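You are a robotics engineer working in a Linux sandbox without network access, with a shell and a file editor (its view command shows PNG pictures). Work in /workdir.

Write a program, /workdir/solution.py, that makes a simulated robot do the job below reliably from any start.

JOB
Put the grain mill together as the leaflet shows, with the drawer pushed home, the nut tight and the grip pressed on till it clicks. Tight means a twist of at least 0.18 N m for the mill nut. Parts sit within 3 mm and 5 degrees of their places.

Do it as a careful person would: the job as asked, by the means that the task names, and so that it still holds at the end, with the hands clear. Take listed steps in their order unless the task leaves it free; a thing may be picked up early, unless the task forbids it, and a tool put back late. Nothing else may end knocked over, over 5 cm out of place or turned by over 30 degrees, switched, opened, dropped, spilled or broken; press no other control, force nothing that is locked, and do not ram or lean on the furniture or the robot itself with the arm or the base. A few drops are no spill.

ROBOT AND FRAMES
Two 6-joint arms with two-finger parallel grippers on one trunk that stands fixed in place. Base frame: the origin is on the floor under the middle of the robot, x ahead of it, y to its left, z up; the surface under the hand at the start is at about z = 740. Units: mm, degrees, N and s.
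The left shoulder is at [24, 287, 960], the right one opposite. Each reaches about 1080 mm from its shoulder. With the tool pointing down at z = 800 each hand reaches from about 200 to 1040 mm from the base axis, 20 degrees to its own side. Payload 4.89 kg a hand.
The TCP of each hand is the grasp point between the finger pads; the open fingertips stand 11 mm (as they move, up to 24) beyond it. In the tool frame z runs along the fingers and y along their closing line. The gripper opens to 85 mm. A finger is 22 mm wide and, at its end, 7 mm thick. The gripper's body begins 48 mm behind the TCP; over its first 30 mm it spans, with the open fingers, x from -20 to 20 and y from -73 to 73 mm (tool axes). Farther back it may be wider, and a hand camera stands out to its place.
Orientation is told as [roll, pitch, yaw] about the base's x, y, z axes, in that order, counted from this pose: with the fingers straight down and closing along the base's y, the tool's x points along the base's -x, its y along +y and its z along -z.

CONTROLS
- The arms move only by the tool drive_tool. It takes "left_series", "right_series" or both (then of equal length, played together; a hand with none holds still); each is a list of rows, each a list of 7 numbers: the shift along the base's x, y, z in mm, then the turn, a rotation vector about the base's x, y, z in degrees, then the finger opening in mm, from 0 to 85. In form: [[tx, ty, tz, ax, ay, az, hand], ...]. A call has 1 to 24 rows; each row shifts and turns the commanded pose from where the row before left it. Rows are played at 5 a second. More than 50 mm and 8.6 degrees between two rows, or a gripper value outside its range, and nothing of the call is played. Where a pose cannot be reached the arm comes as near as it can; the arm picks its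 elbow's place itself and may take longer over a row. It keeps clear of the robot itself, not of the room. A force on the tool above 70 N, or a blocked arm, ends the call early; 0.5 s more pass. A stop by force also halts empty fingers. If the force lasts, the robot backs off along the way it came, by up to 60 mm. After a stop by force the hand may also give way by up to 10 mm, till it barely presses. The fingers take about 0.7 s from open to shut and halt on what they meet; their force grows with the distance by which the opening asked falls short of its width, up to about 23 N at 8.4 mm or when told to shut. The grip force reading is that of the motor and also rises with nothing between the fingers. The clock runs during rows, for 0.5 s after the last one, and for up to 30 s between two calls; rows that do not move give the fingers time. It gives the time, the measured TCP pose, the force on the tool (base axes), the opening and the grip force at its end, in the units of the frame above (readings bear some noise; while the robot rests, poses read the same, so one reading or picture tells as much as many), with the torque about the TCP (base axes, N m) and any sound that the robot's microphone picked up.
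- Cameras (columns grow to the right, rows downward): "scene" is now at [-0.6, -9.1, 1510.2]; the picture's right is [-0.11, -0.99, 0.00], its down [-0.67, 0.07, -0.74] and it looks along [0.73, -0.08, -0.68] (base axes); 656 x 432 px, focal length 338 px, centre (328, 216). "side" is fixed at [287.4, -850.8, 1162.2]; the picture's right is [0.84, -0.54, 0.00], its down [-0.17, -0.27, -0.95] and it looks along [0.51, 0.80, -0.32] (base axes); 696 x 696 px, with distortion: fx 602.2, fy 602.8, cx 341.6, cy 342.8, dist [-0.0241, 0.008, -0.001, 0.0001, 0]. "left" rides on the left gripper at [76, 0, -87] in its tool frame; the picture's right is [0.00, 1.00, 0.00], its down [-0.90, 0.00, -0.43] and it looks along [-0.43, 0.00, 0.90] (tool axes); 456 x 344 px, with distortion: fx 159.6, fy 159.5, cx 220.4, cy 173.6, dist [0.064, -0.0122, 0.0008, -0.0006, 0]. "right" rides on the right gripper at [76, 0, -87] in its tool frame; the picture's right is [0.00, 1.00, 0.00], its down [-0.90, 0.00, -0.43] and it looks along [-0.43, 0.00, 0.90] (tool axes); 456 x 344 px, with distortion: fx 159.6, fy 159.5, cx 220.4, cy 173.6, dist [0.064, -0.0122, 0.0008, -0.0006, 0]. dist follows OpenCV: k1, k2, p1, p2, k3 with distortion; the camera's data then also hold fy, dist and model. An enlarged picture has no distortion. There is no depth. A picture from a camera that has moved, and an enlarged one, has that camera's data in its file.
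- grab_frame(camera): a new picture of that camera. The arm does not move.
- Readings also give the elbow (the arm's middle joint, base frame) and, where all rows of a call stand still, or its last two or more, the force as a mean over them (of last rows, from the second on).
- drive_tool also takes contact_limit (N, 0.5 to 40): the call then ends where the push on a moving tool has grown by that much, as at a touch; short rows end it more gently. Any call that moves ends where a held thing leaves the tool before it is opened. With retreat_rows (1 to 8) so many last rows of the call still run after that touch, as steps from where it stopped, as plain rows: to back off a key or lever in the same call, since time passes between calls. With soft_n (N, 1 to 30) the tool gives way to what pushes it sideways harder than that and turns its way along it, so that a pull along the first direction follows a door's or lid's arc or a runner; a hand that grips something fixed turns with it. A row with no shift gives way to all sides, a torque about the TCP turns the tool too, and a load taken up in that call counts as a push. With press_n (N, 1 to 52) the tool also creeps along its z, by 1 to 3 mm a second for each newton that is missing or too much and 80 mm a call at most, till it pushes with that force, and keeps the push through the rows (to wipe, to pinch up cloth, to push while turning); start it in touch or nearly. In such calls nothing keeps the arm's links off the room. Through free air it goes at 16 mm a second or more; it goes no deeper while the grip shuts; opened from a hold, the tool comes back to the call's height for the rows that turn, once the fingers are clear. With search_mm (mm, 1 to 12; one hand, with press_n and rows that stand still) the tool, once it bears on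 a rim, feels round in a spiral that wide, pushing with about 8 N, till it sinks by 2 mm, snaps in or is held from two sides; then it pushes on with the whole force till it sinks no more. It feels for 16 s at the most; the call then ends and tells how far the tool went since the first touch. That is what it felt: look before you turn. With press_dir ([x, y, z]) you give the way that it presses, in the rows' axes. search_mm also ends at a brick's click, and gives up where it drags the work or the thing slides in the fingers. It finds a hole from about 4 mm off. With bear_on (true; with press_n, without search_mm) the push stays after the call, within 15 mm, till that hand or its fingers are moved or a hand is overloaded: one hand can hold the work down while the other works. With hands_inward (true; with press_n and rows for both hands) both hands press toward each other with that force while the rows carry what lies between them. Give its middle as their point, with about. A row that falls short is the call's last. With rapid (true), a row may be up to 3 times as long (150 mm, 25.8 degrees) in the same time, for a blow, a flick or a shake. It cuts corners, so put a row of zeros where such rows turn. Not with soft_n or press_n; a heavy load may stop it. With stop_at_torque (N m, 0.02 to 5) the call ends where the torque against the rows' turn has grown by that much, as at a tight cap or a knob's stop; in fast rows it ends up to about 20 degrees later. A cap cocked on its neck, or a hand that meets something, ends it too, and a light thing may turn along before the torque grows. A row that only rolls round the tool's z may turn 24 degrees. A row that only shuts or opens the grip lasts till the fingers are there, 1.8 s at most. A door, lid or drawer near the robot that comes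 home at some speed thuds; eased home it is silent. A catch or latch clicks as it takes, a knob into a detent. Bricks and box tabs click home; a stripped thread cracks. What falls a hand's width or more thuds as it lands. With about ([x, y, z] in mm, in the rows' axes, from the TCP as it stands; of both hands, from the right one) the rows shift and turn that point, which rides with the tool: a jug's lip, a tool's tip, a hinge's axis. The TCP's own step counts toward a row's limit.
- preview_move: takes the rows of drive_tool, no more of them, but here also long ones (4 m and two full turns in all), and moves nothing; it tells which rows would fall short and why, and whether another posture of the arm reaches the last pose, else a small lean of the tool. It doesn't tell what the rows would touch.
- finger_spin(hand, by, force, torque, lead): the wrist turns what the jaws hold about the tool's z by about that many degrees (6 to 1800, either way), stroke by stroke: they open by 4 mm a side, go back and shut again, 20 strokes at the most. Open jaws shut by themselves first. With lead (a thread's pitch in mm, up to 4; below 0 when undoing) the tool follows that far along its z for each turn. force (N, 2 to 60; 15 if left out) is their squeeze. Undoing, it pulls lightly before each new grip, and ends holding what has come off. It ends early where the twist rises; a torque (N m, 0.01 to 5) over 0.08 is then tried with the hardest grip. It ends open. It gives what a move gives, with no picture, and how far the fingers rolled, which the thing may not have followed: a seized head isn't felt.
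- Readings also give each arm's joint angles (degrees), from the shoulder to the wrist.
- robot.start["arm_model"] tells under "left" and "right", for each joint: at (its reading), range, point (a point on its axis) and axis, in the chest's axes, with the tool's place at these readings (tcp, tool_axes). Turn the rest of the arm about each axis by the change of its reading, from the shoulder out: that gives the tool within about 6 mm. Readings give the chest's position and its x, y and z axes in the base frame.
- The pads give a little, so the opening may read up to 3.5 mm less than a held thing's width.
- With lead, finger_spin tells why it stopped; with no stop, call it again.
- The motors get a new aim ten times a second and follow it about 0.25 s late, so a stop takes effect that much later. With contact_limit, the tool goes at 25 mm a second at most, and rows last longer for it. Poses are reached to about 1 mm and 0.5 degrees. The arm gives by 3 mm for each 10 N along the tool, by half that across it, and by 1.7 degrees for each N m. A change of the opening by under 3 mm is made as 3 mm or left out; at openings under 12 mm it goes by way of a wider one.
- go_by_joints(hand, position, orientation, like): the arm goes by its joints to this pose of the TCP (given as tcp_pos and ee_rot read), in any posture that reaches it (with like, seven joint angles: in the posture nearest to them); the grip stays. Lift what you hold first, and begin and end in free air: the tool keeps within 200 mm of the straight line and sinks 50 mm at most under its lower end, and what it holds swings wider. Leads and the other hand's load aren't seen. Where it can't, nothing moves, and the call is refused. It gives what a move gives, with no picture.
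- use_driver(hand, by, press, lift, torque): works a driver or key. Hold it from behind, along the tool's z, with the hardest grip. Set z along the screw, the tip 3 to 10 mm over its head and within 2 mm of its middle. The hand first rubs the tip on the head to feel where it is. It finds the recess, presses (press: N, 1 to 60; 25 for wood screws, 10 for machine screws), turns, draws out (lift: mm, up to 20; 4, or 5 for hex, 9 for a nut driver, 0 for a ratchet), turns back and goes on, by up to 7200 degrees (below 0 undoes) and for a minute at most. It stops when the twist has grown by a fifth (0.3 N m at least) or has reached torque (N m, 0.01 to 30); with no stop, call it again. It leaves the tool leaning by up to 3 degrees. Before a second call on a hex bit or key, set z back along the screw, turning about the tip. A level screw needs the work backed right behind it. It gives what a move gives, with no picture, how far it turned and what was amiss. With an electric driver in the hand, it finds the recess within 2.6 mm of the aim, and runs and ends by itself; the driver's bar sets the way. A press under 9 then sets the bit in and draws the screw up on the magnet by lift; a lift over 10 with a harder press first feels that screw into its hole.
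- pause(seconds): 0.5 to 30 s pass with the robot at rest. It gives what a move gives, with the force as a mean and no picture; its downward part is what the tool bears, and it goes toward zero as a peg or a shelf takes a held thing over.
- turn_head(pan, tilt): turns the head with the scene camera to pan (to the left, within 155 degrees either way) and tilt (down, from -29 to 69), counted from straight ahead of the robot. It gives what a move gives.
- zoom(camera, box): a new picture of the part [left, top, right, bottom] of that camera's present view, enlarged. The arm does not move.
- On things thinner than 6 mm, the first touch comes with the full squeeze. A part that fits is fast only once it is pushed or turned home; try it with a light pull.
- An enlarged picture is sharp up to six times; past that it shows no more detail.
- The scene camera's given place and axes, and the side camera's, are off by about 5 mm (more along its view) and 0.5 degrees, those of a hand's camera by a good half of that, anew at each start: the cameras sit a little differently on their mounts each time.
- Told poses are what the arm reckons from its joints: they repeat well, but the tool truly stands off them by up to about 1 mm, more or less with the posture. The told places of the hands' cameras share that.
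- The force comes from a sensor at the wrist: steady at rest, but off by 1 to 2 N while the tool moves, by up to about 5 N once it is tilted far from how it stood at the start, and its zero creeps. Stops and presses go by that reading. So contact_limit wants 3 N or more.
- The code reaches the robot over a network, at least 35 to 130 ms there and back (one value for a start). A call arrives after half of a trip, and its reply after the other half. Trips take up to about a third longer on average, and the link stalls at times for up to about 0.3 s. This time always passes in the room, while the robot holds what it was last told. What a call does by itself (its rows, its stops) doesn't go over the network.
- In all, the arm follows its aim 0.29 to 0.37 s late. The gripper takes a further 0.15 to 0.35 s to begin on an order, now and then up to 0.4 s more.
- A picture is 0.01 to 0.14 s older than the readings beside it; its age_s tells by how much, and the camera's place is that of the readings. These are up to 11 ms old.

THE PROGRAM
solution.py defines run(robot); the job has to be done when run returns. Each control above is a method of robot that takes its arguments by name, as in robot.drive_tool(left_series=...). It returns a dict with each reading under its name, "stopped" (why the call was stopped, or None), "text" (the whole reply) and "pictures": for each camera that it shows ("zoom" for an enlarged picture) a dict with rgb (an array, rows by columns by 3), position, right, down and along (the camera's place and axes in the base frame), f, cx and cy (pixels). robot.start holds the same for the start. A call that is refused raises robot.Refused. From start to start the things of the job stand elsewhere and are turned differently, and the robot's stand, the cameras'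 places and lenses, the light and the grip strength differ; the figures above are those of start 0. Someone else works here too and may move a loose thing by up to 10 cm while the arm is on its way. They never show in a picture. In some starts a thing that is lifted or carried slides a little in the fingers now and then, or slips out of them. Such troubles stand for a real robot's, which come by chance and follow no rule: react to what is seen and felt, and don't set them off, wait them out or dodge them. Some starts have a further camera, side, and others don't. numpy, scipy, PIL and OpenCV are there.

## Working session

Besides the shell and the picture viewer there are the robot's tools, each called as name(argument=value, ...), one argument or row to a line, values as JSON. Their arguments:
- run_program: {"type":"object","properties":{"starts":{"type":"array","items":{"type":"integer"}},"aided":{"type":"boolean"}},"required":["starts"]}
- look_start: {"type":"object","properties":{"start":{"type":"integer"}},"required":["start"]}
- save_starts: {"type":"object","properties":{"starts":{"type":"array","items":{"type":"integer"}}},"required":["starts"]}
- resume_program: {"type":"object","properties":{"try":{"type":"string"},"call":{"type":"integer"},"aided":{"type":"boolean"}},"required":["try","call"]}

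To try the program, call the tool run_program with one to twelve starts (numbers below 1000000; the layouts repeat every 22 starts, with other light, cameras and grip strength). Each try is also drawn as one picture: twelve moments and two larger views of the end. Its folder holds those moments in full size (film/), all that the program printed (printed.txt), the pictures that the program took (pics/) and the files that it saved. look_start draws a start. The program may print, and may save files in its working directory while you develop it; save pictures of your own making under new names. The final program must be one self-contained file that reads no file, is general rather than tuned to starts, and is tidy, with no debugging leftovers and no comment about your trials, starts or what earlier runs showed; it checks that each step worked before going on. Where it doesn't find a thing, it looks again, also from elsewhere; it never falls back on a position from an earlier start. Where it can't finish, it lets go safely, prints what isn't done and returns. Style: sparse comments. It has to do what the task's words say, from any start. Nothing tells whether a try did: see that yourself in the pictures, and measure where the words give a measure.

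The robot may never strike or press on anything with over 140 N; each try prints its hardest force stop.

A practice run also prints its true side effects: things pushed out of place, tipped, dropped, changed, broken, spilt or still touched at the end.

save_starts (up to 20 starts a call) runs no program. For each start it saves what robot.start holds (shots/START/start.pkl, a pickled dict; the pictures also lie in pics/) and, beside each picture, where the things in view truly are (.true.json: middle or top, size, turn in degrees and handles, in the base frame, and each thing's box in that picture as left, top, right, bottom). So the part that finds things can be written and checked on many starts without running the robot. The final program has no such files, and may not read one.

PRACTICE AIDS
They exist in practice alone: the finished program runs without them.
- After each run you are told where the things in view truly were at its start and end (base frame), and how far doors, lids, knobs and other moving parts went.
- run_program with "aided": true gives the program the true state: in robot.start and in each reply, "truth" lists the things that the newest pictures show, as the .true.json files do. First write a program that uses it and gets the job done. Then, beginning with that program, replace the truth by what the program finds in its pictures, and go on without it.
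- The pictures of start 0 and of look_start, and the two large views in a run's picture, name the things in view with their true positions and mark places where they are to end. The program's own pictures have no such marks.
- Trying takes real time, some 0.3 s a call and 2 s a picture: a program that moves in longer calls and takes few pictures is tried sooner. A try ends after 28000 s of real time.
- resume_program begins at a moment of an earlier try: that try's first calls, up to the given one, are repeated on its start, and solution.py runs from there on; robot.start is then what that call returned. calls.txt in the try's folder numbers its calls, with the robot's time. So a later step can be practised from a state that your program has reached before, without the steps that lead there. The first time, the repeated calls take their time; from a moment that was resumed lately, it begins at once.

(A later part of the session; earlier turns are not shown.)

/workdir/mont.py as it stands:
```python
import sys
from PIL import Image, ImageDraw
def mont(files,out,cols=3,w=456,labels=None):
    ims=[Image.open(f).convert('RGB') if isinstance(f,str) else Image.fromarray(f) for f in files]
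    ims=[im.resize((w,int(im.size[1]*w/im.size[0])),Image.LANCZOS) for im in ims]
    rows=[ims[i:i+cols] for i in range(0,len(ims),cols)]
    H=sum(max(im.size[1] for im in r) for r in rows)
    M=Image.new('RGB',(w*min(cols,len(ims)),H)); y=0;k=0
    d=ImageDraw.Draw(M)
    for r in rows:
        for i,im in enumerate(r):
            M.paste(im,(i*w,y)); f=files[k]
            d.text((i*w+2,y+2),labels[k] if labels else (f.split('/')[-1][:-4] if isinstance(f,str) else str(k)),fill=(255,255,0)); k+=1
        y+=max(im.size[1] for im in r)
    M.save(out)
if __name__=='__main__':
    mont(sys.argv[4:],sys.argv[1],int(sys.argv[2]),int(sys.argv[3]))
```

```bash
cd /workdir; rm -f /tmp/m.jpg; python mont.py /tmp/m.jpg 1 1400 runs/023_start1/snap_008_confirm_drawer.jpg runs/023_start2/snap_*confirm_drawer.jpg runs/023_start3/snap_032_study_washer.jpg; grep -v "feel.*None" runs/023_start3/log.txt
```

```text
  48.0 calibrate right 0.78 [-1.5  4.5 -2.9] ERR[ 0.2 -1.1  0.2] yaw0.4 t0
  78.8 calibrate left 0.77 [ 3.2 -1.9 -7.8] ERR[-0.1  0.3  0.6] yaw0.1 t0
  78.8 find board:1 0.54 ERR[ 0.5  0.7 -0.3] yaw179.5 t0
  78.8 find board:2 0.47 ERR[-0.7 -0.6 -3.9] yaw-179.7 t0
  78.8 find leaflet 0.63 ERR[ 1.3 -1.5 -0.8] yaw0.6 t0
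  78.8 find hopper 0.6 ERR[0.2 0.3 0.6] yaw-30.8 t0
  78.8 find drawer 0.65 ERR[ 0.6 -1.1  0.9] yaw-0.4 t0
  78.8 find runner 0.51 ERR[-0.3  0.3  2.6] yaw58.7 t0
  78.8 find bed stone 0.59 ERR[ 0.  -0.5  0.3] yaw-11.9 t0
  78.8 find rests 0.37 
  78.8 find crank 0.62 ERR[ 0.2 -1.1  0. ] yaw0.2 t0
  78.8 find nut 0.58 ERR[ 0.5 -1.1  0.7] yaw34.9 t0
  78.8 find grip 0.7 ERR[-0.1 -0.9  0.9] yaw179.7 t77
  78.8 find washer 0.7 ERR[ 0.9 -0.9 -0.1] yaw90.5 t0
 106.8 STATE explored 45
 106.8 move [-195.08    0.      0.  ] 20.0
 106.8 plan housing 0.1 left [ 0.   -0.67 -0.74]
 121.6 closed housing 8.0 37.9 [-1.9 -0.7  1.5] [-0.4 -0.3 -0.4]
 139.1 mill housing 0.88 [0.5 1.6 1.4] -27.2 ERR[0.4 1.6 2.4] yaw-0.1 t0
 140.7 STATE near 65
 140.7 plan drawer 3.5 right [-0.  0. -1.]
 151.1 study drawer 0.79 0.84 moved [-0.  -0.1  0.9] tilt 0.2 ERR[ 0.5 -1.2  1.6] yaw-0.4 t0
 153.4 study drawer 0.77 0.86 moved [ 0.3  0.2 -0.4] tilt 0.2 ERR[ 1.  -0.9  0.6] yaw-0.3 t0
 153.4 plan drawer 3.0 right [-0. -0. -1.]
 163.0 closed drawer 8.0 37.3 [-0.1  0.5  0.3] [ 0.1 -0.8 -0.3]
 164.9 lifted 8.0 [ 0.1  0.  -1.1] [-0.01 -0.02 -0.02]
 169.8 mill housing 0.75 [-0.3 -2.5 -2. ] 0.0 ERR[ 0.1 -0.9  0.4] yaw-0.0 t0
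 172.2 load drawer 0.73 [-0.32 -1.28 -0.44] [-0.1  0.2 -0. ] ERR[ 1.  -1.6  0.5] yaw0.2 t0
 200.1 feel [-33.4  25.2  -0. ] stopped in row 4  [ 765.3 -125.2  798.3] [ 0.9 -0.4  0.4] 0.0
 200.1 pushed [-0.3 -0.8 -0.1]
 206.6 confirm drawer 0.87 [ 0.6 -1.4  1.6] 0.8 0.3 ERR[ 0.6 -1.4  1.8] yaw0.3 t0
 207.8 STATE drawer 104
 207.8 plan bed stone 0.5 right [ 0.68 -0.01 -0.73]
 212.5 study bed stone 0.85 0.91 moved [ 0.6 -0.6 -0.8] tilt 1.5 ERR[ 0.4 -1.1 -0.4] yaw-11.8 t0
 214.8 study bed stone 0.88 0.91 moved [ 0.  -0.9  0. ] tilt 1.2 ERR[-0.1 -1.3  0.4] yaw-11.8 t0
 219.9 notch [ 0.    0.17 -0.16 -0.09 -0.02 -0.03] [0.   0.32 0.65 0.78 0.64 0.3 ] [-0.1   0.33  0.67  0.79  0.65  0.3 ]
 223.5 notch [ 0.4   0.16  0.    0.    0.   -0.18] [0.73 0.61 0.   0.   0.   0.57] [ 0.75  0.63  0.29 -0.13  0.24  0.59]
 223.5 slot [ 0.4   0.16 -0.16 -0.09 -0.02 -0.18] ERR[-0.1 -1.3  0.4] yaw0.2 t0
 223.5 plan bed stone 1.1 right [ 0.68 -0.05 -0.73]
 229.1 study bed stone 0.87 0.92 moved [ 0.5  0.  -0.4] tilt 1.7 ERR[ 0.  -1.2  0. ] yaw0.2 t0
 239.2 closed bed stone 56.8 37.3 [-0.2 -0.7 -0.1] [-0.   0.5  0. ]
 241.1 lifted 56.8 [ 0.2 -1.  -1.7] [ 0.1  -0.02  0.08]
 254.8 mill housing 0.87 [ 0.4 -0.7  0.8] 0.2 ERR[ 0.4 -1.6  1.3] yaw0.2 t0
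 254.8 tip 0.69 [-0.34  0.07 -0.3 ]
 257.2 load bed stone 0.84 [-1.18  0.82 -1.25] [0.1 0.3 0.1] ERR[-0.6 -1.1  0.4] yaw0.2 t0
 271.3 feel [-0.  -0.  -9.3] stopped in row 10 [689.8 -75.6 848.6] [-1.3 -1.4  0.1] 56.8
 274.3 feel [-0. -0. -5.] stopped in row 6  [689.5 -75.5 848.7] [-0.7 -1.5 -0.4] 56.8
 274.3 bears bed stone [-0.4 -0.   0.1] [-0.7 -1.5 -0.4]
 279.3 confirm bed stone 0.87 [0.1 0.  0.4] 0.4 -0.0 ERR[ 0.  -1.5  0.8] yaw0.2 t0
 280.5 STATE bed_stone 145
 280.5 plan runner 1.5 left [ 0.  0. -1.]
 291.8 study runner 0.79 0.85 moved [ 0.2 -0.2 -0.6] tilt 0.2 ERR[0.2 0.2 2. ] yaw59.3 t0
 294.1 study runner 0.79 0.85 moved [ 0.5 -0.2 -0.9] tilt 0.2 ERR[0.5 0.2 1.7] yaw59.6 t0
 294.1 plan runner 1.2 left [-0.  0. -1.]
 303.9 closed runner 23.7 37.9 [-0.4 -0.6 -0.2] [ 0.5  0.  -0.8]
 305.8 lifted 23.7 [-0.7 -0.4 -4.3] [ 0.05 -0.09  0.01]
 312.5 mill housing 0.83 [-0.3  3.1  1.4] -0.2 ERR[-0.2  1.5  2.4] yaw-0.0 t0
 312.5 tip 0.67 [ 0.28 -0.48  0.03]
 314.8 load runner 0.76 [ 0.74  0.56 -0.45] [-0.2 -0.1 -0. ] ERR[-0.1  0.4  2.5] yaw60.2 t0
 320.9 feel [ -0.   -0.  -95.6] stopped in row 7  [695.9 -71.  993.3] [-0.2 -0.3 -2.7] 23.7
 323.7 feel [ -0.  -0. -16.] stopped in row 7  [695.8 -71.1 993.2] [-0.2  0.  -2.9] 23.7
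 323.7 bears runner [ 0.3  0.2 84.3] [-0.2  0.  -2.9]
 338.7 feel [ -0.   -0.  -14.6] stopped in row 15 [696.2 -71.8 909.3] [-0.4 -0.1 -2.8] 23.7
 341.5 feel [-0.  -0.  -5.2] stopped in row 6  [696.1 -71.9 909.3] [-0.4  0.  -2.4] 23.7
 341.5 bears runner [ 0.6 -0.6  0.4] [-0.4  0.  -2.4]
 346.3 confirm runner 0.75 [ 0.5  0.4 -0.2] 0.3 0.9 ERR[-0.4  0.4  1.7] yaw59.9 t0
 347.6 STATE runner 183
 347.6 plan hopper 1.2 left [ 0.  0. -1.]
 352.0 study hopper 0.77 0.84 moved [0.2 0.5 2.2] tilt 0.2 ERR[0.2 0.7 2.9] yaw-30.8 t0
 354.3 study hopper 0.75 0.86 moved [-0.1  0.4  2.2] tilt 0.2 ERR[-0.   0.7  2.9] yaw-30.8 t0
 354.3 plan hopper 1.2 left [ 0.  0. -1.]
 362.7 closed hopper 5.2 36.6 [ 0.2 -0.8  0. ] [ 0.2  0.4 -0.4]
 364.6 lifted 5.2 [-0.4 -0.2 -3.6] [-0.05  0.07 -0.01]
 371.8 mill housing 0.86 [0.3 0.6 0.4] 0.0 ERR[0.3 1.6 2.9] yaw0.0 t0
 371.8 tip 0.6 [ 0.15 -0.28  0.06]
 374.1 load hopper 0.73 [ 1.22 -0.45  0.86] [ 0.4 -0.  -0. ] ERR[0.5 0.5 2.6] yaw-32.0 t0
 386.0 feel [-0. -0. -9.] stopped in row 10 [644.4 -73.4 927.4] [-0.1  0.  -1.7] 5.2
 388.8 feel [-0.  -0.  -5.1] stopped in row 6  [644.  -73.4 927.6] [-0.2 -0.8 -2. ] 5.2
 388.8 bears hopper [-0.4  0.   0.1] [-0.2 -0.8 -2. ]
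 393.6 confirm hopper 0.76 [-0.3  0.2 -0.3] 0.3 0.0 ERR[0.1 1.6 2.3] yaw-32.0 t0
 394.8 STATE hopper 214
 394.8 plan crank 5.2 right [ 0.12  0.15 -0.98]
 406.7 study crank 0.76 0.8 moved [ 0.2 -0.4  0.7] tilt 0.6 ERR[ 0.5 -1.4  0.7] yaw0.2 t0
 409.0 study crank 0.73 0.74 moved [ 0.2 -0.3  0.7] tilt 0.5 ERR[ 0.6 -1.4  0.7] yaw0.2 t0
 409.0 plan crank 4.8 right [ 0.12  0.15 -0.98]
 417.9 closed crank 34.0 36.9 [-0.4 -0.7  0.2] [0.2 0.  0.9]
 419.8 lifted 34.0 [-0.8 -0.4 -2.6] [ 0.06 -0.12 -0.02]
 430.5 mill housing 0.84 [ 0.6 -1.7 -2.1] 0.3 ERR[ 1.  -0.4  0.8] yaw0.4 t0
 430.5 hex 0.7 -0.1 ERR[ 0.1 -0.9  0.4] yaw60.2 t0
 430.5 tip 0.68 [-0.24 -0.27  0.11]
 432.8 load crank 0.8 [-1.48 -0.02  0.33] [-4.5  0.2  0.7] ERR[ 0.8 -1.2  0.3] yaw0.2 t5
 439.9 feel [ -0.   -0.  -10.2] stopped in row 4  [698.6 -69.  949.4] [ 0.3  0.6 -1.4] 34.0
 442.8 feel [ -0.   -0.  -13.2] stopped in row 7  [698.6 -69.3 949.8] [-0.1  0.5 -1.6] 34.0
 442.8 bears crank [-0.6 -0.1  7.6] [-0.1  0.5 -1.6]
 448.6 feel [-0.  -0.  -3.8] stopped in row 4  [699.4 -69.1 941.9] [ 0.2  0.7 -1.8] 33.6
 451.4 feel [-0.  -0.  -4.6] stopped in row 5  [699.6 -69.3 941.8] [ 0.4  0.7 -1.6] 33.6
 451.4 bears crank [ 0.4 -0.1 -0.4] [ 0.4  0.7 -1.6]
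 456.6 confirm crank 0.76 [ 0.4 -0.3  0.1] 0.5 0.6 ERR[ 1.  -0.5  0.8] yaw-0.2 t0
 457.8 STATE crank 253
 457.8 plan washer 1.9 right [ 0.  0. -1.]
 462.9 study washer 0.84 0.9 moved [-0.2 -0.3 -0.7] tilt 1.0 ERR[ 0.7 -1.2 -0.8] yaw90.5 t0
 465.2 study washer 0.84 0.9 moved [-0.2  0.7  1.4] tilt 1.1 ERR[ 0.7 -0.3  1.3] yaw90.5 t0
 465.2 plan washer 1.9 right [-0.  0. -1.]
 474.9 closed washer 0.0 28.1 [-0.3 -0.1  3.9] [0.4 0.5 1.6]
 478.3 SETBACK the fingers did not close on the washer
 479.4 STATE fail 267
```

View /tmp/m.jpg

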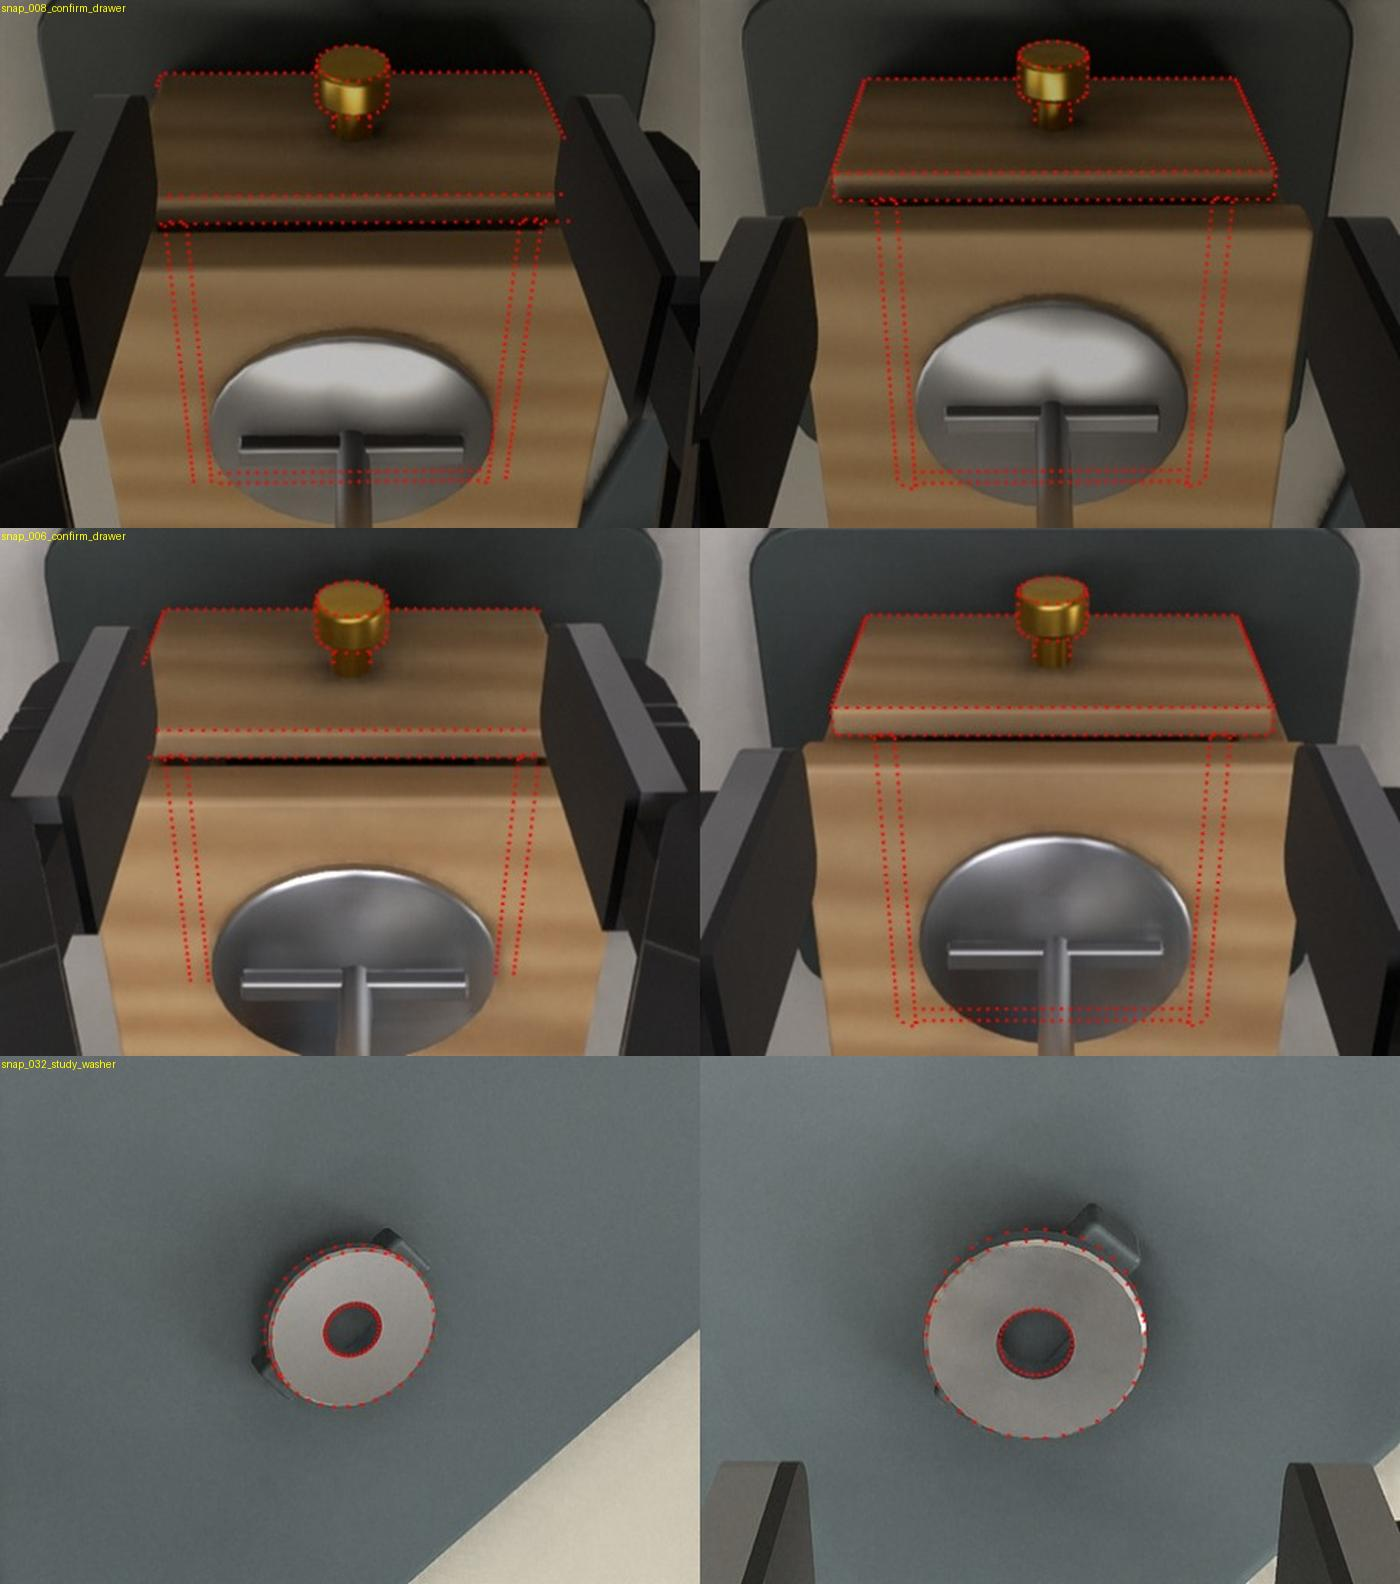

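```bash
cd /workdir; tail -12 runs/023_start3/log.txt; tail -9 runs/023_start3/replies.txt | cut -c1-700; grep -h "feel" runs/023_start1/log.txt
```

```text
 451.4 bears crank [ 0.4 -0.1 -0.4] [ 0.4  0.7 -1.6]
 456.6 confirm crank 0.76 [ 0.4 -0.3  0.1] 0.5 0.6 ERR[ 1.  -0.5  0.8] yaw-0.2 t0
 457.8 STATE crank 253
 457.8 plan washer 1.9 right [ 0.  0. -1.]
 462.9 study washer 0.84 0.9 moved [-0.2 -0.3 -0.7] tilt 1.0 ERR[ 0.7 -1.2 -0.8] yaw90.5 t0
 465.2 study washer 0.84 0.9 moved [-0.2  0.7  1.4] tilt 1.1 ERR[ 0.7 -0.3  1.3] yaw90.5 t0
 465.2 plan washer 1.9 right [-0.  0. -1.]
 471.8 feel [ -0.   0. -26.] None [ 905.8 -380.2  788. ] [-0.1  0.   0.4] 42.0
 473.3 feel [-0.1 -0.1 -6. ] None [ 905.7 -379.8  781.7] [0.1 0.  0.5] 42.0
 474.9 closed washer 0.0 28.1 [-0.3 -0.1  3.9] [0.4 0.5 1.6]
 478.3 SETBACK the fingers did not close on the washer
 479.4 STATE fail 267
259 drive_tool {} time_s: 467.1; left_tcp_pos: [420.4, 539.7, 1090.1]; left_ee_rot: [0.0, 0.1, 0.1]; left_force: [-0.5, -0.1, -0.5]; left_moment: [0.02, -0.06, -0.01]; left_grip_width: 18.8; left_grip_force: 0.1; left_joint angles: [-39.0, -18.5, 0.0, 113.0, 94.4, 90.1, -38.9]; left_elbow: [-40.2, 330.0, 1362.9]; right_tcp_pos: [905.8, -379.8, 814.8]; right_ee_rot: [0.1, -0.1, -139.3]; right_force: [0.0, 0.1, 0.6]; right_moment: [-0.01, 0.01, 0.01]; right_grip_width: 42.0; right_grip_force: 0.1; right_joint angles: [-6.3, 58.9, 0.0, 49.3, 108.2, 90.2, 133.0]; right_elbow: [422.9, -453.0, 1179.1]; right joints allow a turn about the tool's z of: [40.0, -300.0]; chest position: [-0.1, 0.0, 960
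260 drive_tool {} time_s: 468.4; left_tcp_pos: [420.4, 539.6, 1090.1]; left_ee_rot: [0.0, 0.1, 0.1]; left_force: [-0.5, -0.2, -0.5]; left_moment: [0.02, -0.06, 0.0]; left_grip_width: 18.8; left_grip_force: 0.0; left_joint angles: [-39.0, -18.5, 0.0, 113.0, 94.4, 90.1, -38.9]; left_elbow: [-40.2, 330.0, 1362.9]; right_tcp_pos: [905.8, -380.8, 813.7]; right_ee_rot: [0.1, -0.2, -139.8]; right_force: [-0.4, 0.4, 0.4]; right_moment: [-0.07, -0.05, 0.0]; right_grip_width: 42.0; right_grip_force: 0.1; right_joint angles: [-6.4, 59.0, 0.0, 49.4, 108.3, 90.2, 133.5]; right_elbow: [423.1, -453.9, 1179.2]; right joints allow a turn about the tool's z of: [40.0, -300.0]; chest position: [-0.1, 0.0, 960.
261 drive_tool {} time_s: 469.7; left_tcp_pos: [420.5, 539.6, 1090.1]; left_ee_rot: [0.0, 0.1, 0.1]; left_force: [-0.5, -0.2, -0.4]; left_moment: [0.03, -0.06, 0.01]; left_grip_width: 18.8; left_grip_force: 0.1; left_joint angles: [-39.0, -18.5, 0.0, 113.0, 94.4, 90.1, -38.9]; left_elbow: [-40.2, 330.0, 1362.9]; right_tcp_pos: [905.8, -379.9, 813.6]; right_ee_rot: [-0.1, 0.2, -139.3]; right_force: [-0.3, 0.2, 0.0]; right_moment: [-0.04, -0.03, 0.02]; right_grip_width: 42.0; right_grip_force: 0.2; right_joint angles: [-6.5, 58.9, 0.0, 49.6, 108.5, 89.8, 132.9]; right_elbow: [421.9, -454.0, 1180.0]; right joints allow a turn about the tool's z of: [40.0, -300.0]; chest position: [-0.1, -0.1, 9
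262 drive_tool {'contact_limit': 5} time_s: 471.8; left_tcp_pos: [420.5, 539.6, 1090.1]; left_ee_rot: [0.0, 0.1, 0.1]; left_force: [-0.3, -0.4, -0.6]; left_moment: [0.05, -0.04, 0.0]; left_grip_width: 18.8; left_grip_force: 0.0; left_joint angles: [-39.0, -18.5, 0.0, 113.0, 94.4, 90.1, -38.9]; left_elbow: [-40.2, 330.0, 1362.9]; right_tcp_pos: [905.8, -380.2, 788.0]; right_ee_rot: [-0.1, 0.2, -139.4]; right_force: [-0.1, 0.0, 0.4]; right_moment: [0.0, -0.04, 0.01]; right_grip_width: 42.0; right_grip_force: 0.1; right_joint angles: [-6.4, 60.4, 0.0, 50.5, 111.0, 89.8, 132.9]; right_elbow: [428.1, -454.9, 1170.1]; right joints allow a turn about the tool's z of: [40.0, -300.0]; chest position:
263 drive_tool {'contact_limit': 4} time_s: 473.3; left_tcp_pos: [420.5, 539.6, 1090.1]; left_ee_rot: [0.0, 0.1, 0.1]; left_force: [-0.4, -0.1, -0.3]; left_moment: [0.01, -0.05, 0.0]; left_grip_width: 18.8; left_grip_force: 0.0; left_joint angles: [-39.0, -18.5, 0.0, 113.0, 94.4, 90.1, -38.9]; left_elbow: [-40.2, 330.0, 1362.9]; right_tcp_pos: [905.7, -379.8, 781.7]; right_ee_rot: [-0.1, 0.2, -139.4]; right_force: [0.1, 0.0, 0.5]; right_moment: [0.01, 0.01, 0.02]; right_grip_width: 42.0; right_grip_force: 0.1; right_joint angles: [-6.4, 60.8, 0.0, 50.7, 111.5, 89.8, 132.9]; right_elbow: [430.1, -455.0, 1167.1]; right joints allow a turn about the tool's z of: [40.0, -300.0]; chest position: 
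264 drive_tool {} time_s: 474.9; left_tcp_pos: [420.3, 539.7, 1090.1]; left_ee_rot: [0.0, 0.1, 0.1]; left_force: [-0.7, -0.3, -0.4]; left_mean force: [-0.45, -0.23, -0.42]; left_moment: [0.05, -0.1, 0.0]; left_grip_width: 18.8; left_grip_force: 0.0; left_joint angles: [-39.0, -18.5, 0.0, 113.0, 94.4, 90.1, -38.9]; left_elbow: [-40.2, 330.0, 1362.9]; right_tcp_pos: [906.1, -379.8, 783.6]; right_ee_rot: [-0.1, 0.2, -139.4]; right_force: [-0.3, -0.1, 3.9]; right_mean force: [-0.24, 0.11, 3.14]; right_moment: [0.04, 0.01, 0.01]; right_grip_width: 0.0; right_grip_force: 28.1; right_joint angles: [-6.4, 60.7, 0.0, 50.6, 111.4, 89.8, 132.9]; right_elbow: [429.1, -454.7, 1168.0]; right joints allow 
265 drive_tool {} time_s: 476.8; left_tcp_pos: [420.5, 539.6, 1090.1]; left_ee_rot: [0.0, 0.1, 0.1]; left_force: [-0.3, -0.4, -0.6]; left_mean force: [-0.44, -0.27, -0.41]; left_moment: [0.06, -0.06, 0.0]; left_grip_width: 18.8; left_grip_force: 0.0; left_joint angles: [-39.0, -18.5, 0.0, 113.0, 94.4, 90.1, -38.9]; left_elbow: [-40.2, 330.0, 1362.9]; right_tcp_pos: [906.1, -379.8, 783.6]; right_ee_rot: [-0.1, 0.2, -139.4]; right_force: [-0.2, -0.1, 0.3]; right_mean force: [-0.03, -0.08, 0.49]; right_moment: [0.0, -0.02, 0.02]; right_grip_width: 42.0; right_grip_force: 0.0; right_joint angles: [-6.4, 60.7, 0.0, 50.5, 111.3, 89.8, 132.9]; right_elbow: [429.1, -454.7, 1168.0]; right joints allo
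266 drive_tool {} time_s: 478.3; left_tcp_pos: [420.5, 539.6, 1090.1]; left_ee_rot: [0.0, 0.1, 0.1]; left_force: [-0.4, -0.4, -0.3]; left_moment: [0.06, -0.05, 0.0]; left_grip_width: 18.8; left_grip_force: 0.0; left_joint angles: [-39.0, -18.5, 0.0, 113.0, 94.4, 90.1, -38.9]; left_elbow: [-40.2, 330.0, 1362.9]; right_tcp_pos: [905.4, -379.7, 826.8]; right_ee_rot: [-0.1, 0.2, -139.4]; right_force: [0.2, 0.1, 0.4]; right_moment: [-0.01, 0.04, -0.01]; right_grip_width: 42.0; right_grip_force: 0.0; right_joint angles: [-6.5, 58.1, 0.0, 49.1, 107.3, 89.8, 132.9]; right_elbow: [419.0, -453.9, 1185.1]; right joints allow a turn about the tool's z of: [40.0, -300.0]; chest position: [-0.1, 0.0, 960.
267 pause {'seconds': 0.5} time_s: 479.4; left_tcp_pos: [420.5, 539.6, 1090.1]; left_ee_rot: [0.0, 0.1, 0.1]; left_force: [-0.4, -0.3, -0.5]; left_mean force: [-0.46, -0.26, -0.42]; left_moment: [0.04, -0.05, 0.0]; left_grip_width: 18.8; left_grip_force: 0.0; left_joint angles: [-39.0, -18.5, 0.0, 113.0, 94.4, 90.1, -38.9]; left_elbow: [-40.2, 330.0, 1362.9]; right_tcp_pos: [905.3, -379.7, 826.5]; right_ee_rot: [-0.1, 0.2, -139.4]; right_force: [0.2, 0.1, -0.3]; right_mean force: [0.08, 0.02, -0.19]; right_moment: [-0.01, 0.03, -0.01]; right_grip_width: 42.0; right_grip_force: 0.0; right_joint angles: [-6.5, 58.1, 0.0, 49.1, 107.2, 89.8, 132.9]; right_elbow: [419.0, -453.9, 1185.1]; chest po
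 118.2 feel [ -1.  -17.4 -19.3] None [826.9  49.1 865.3] [-2.5  0.7  0.2] 41.7
 119.6 feel [-0.9 -4.3 -4.1] None [826.1  44.7 861.2] [-2.5  0.5  0. ] 41.7
 130.7 feel [-205.4    0.     0. ] None [624.2  45.5 861.2] [11.   2.2 -0.3] 8.0
 157.8 feel [ -0.   0. -26.] None [ 699.8 -210.8  819.2] [0.5 0.2 0.4] 25.7
 159.4 feel [-0.2  0.9 -6.1] None [ 699.8 -209.7  813.2] [0.6 0.8 1. ] 25.7
 180.0 feel [79.5 15.4 -0.1] stopped in row 14 [504.   13.7 823.4] [ 0.9 -0.2 -0.5] 8.0
 198.7 feel [79.5 15.5 -0. ] None [548.4  21.5 824.1] [-1.  -2.7 -0.7] 8.0
 216.1 feel [41.1  8.  -0. ] stopped in row 24 [536.2  20.2 799.7] [-0.3  0.   0.1] 0.0
```

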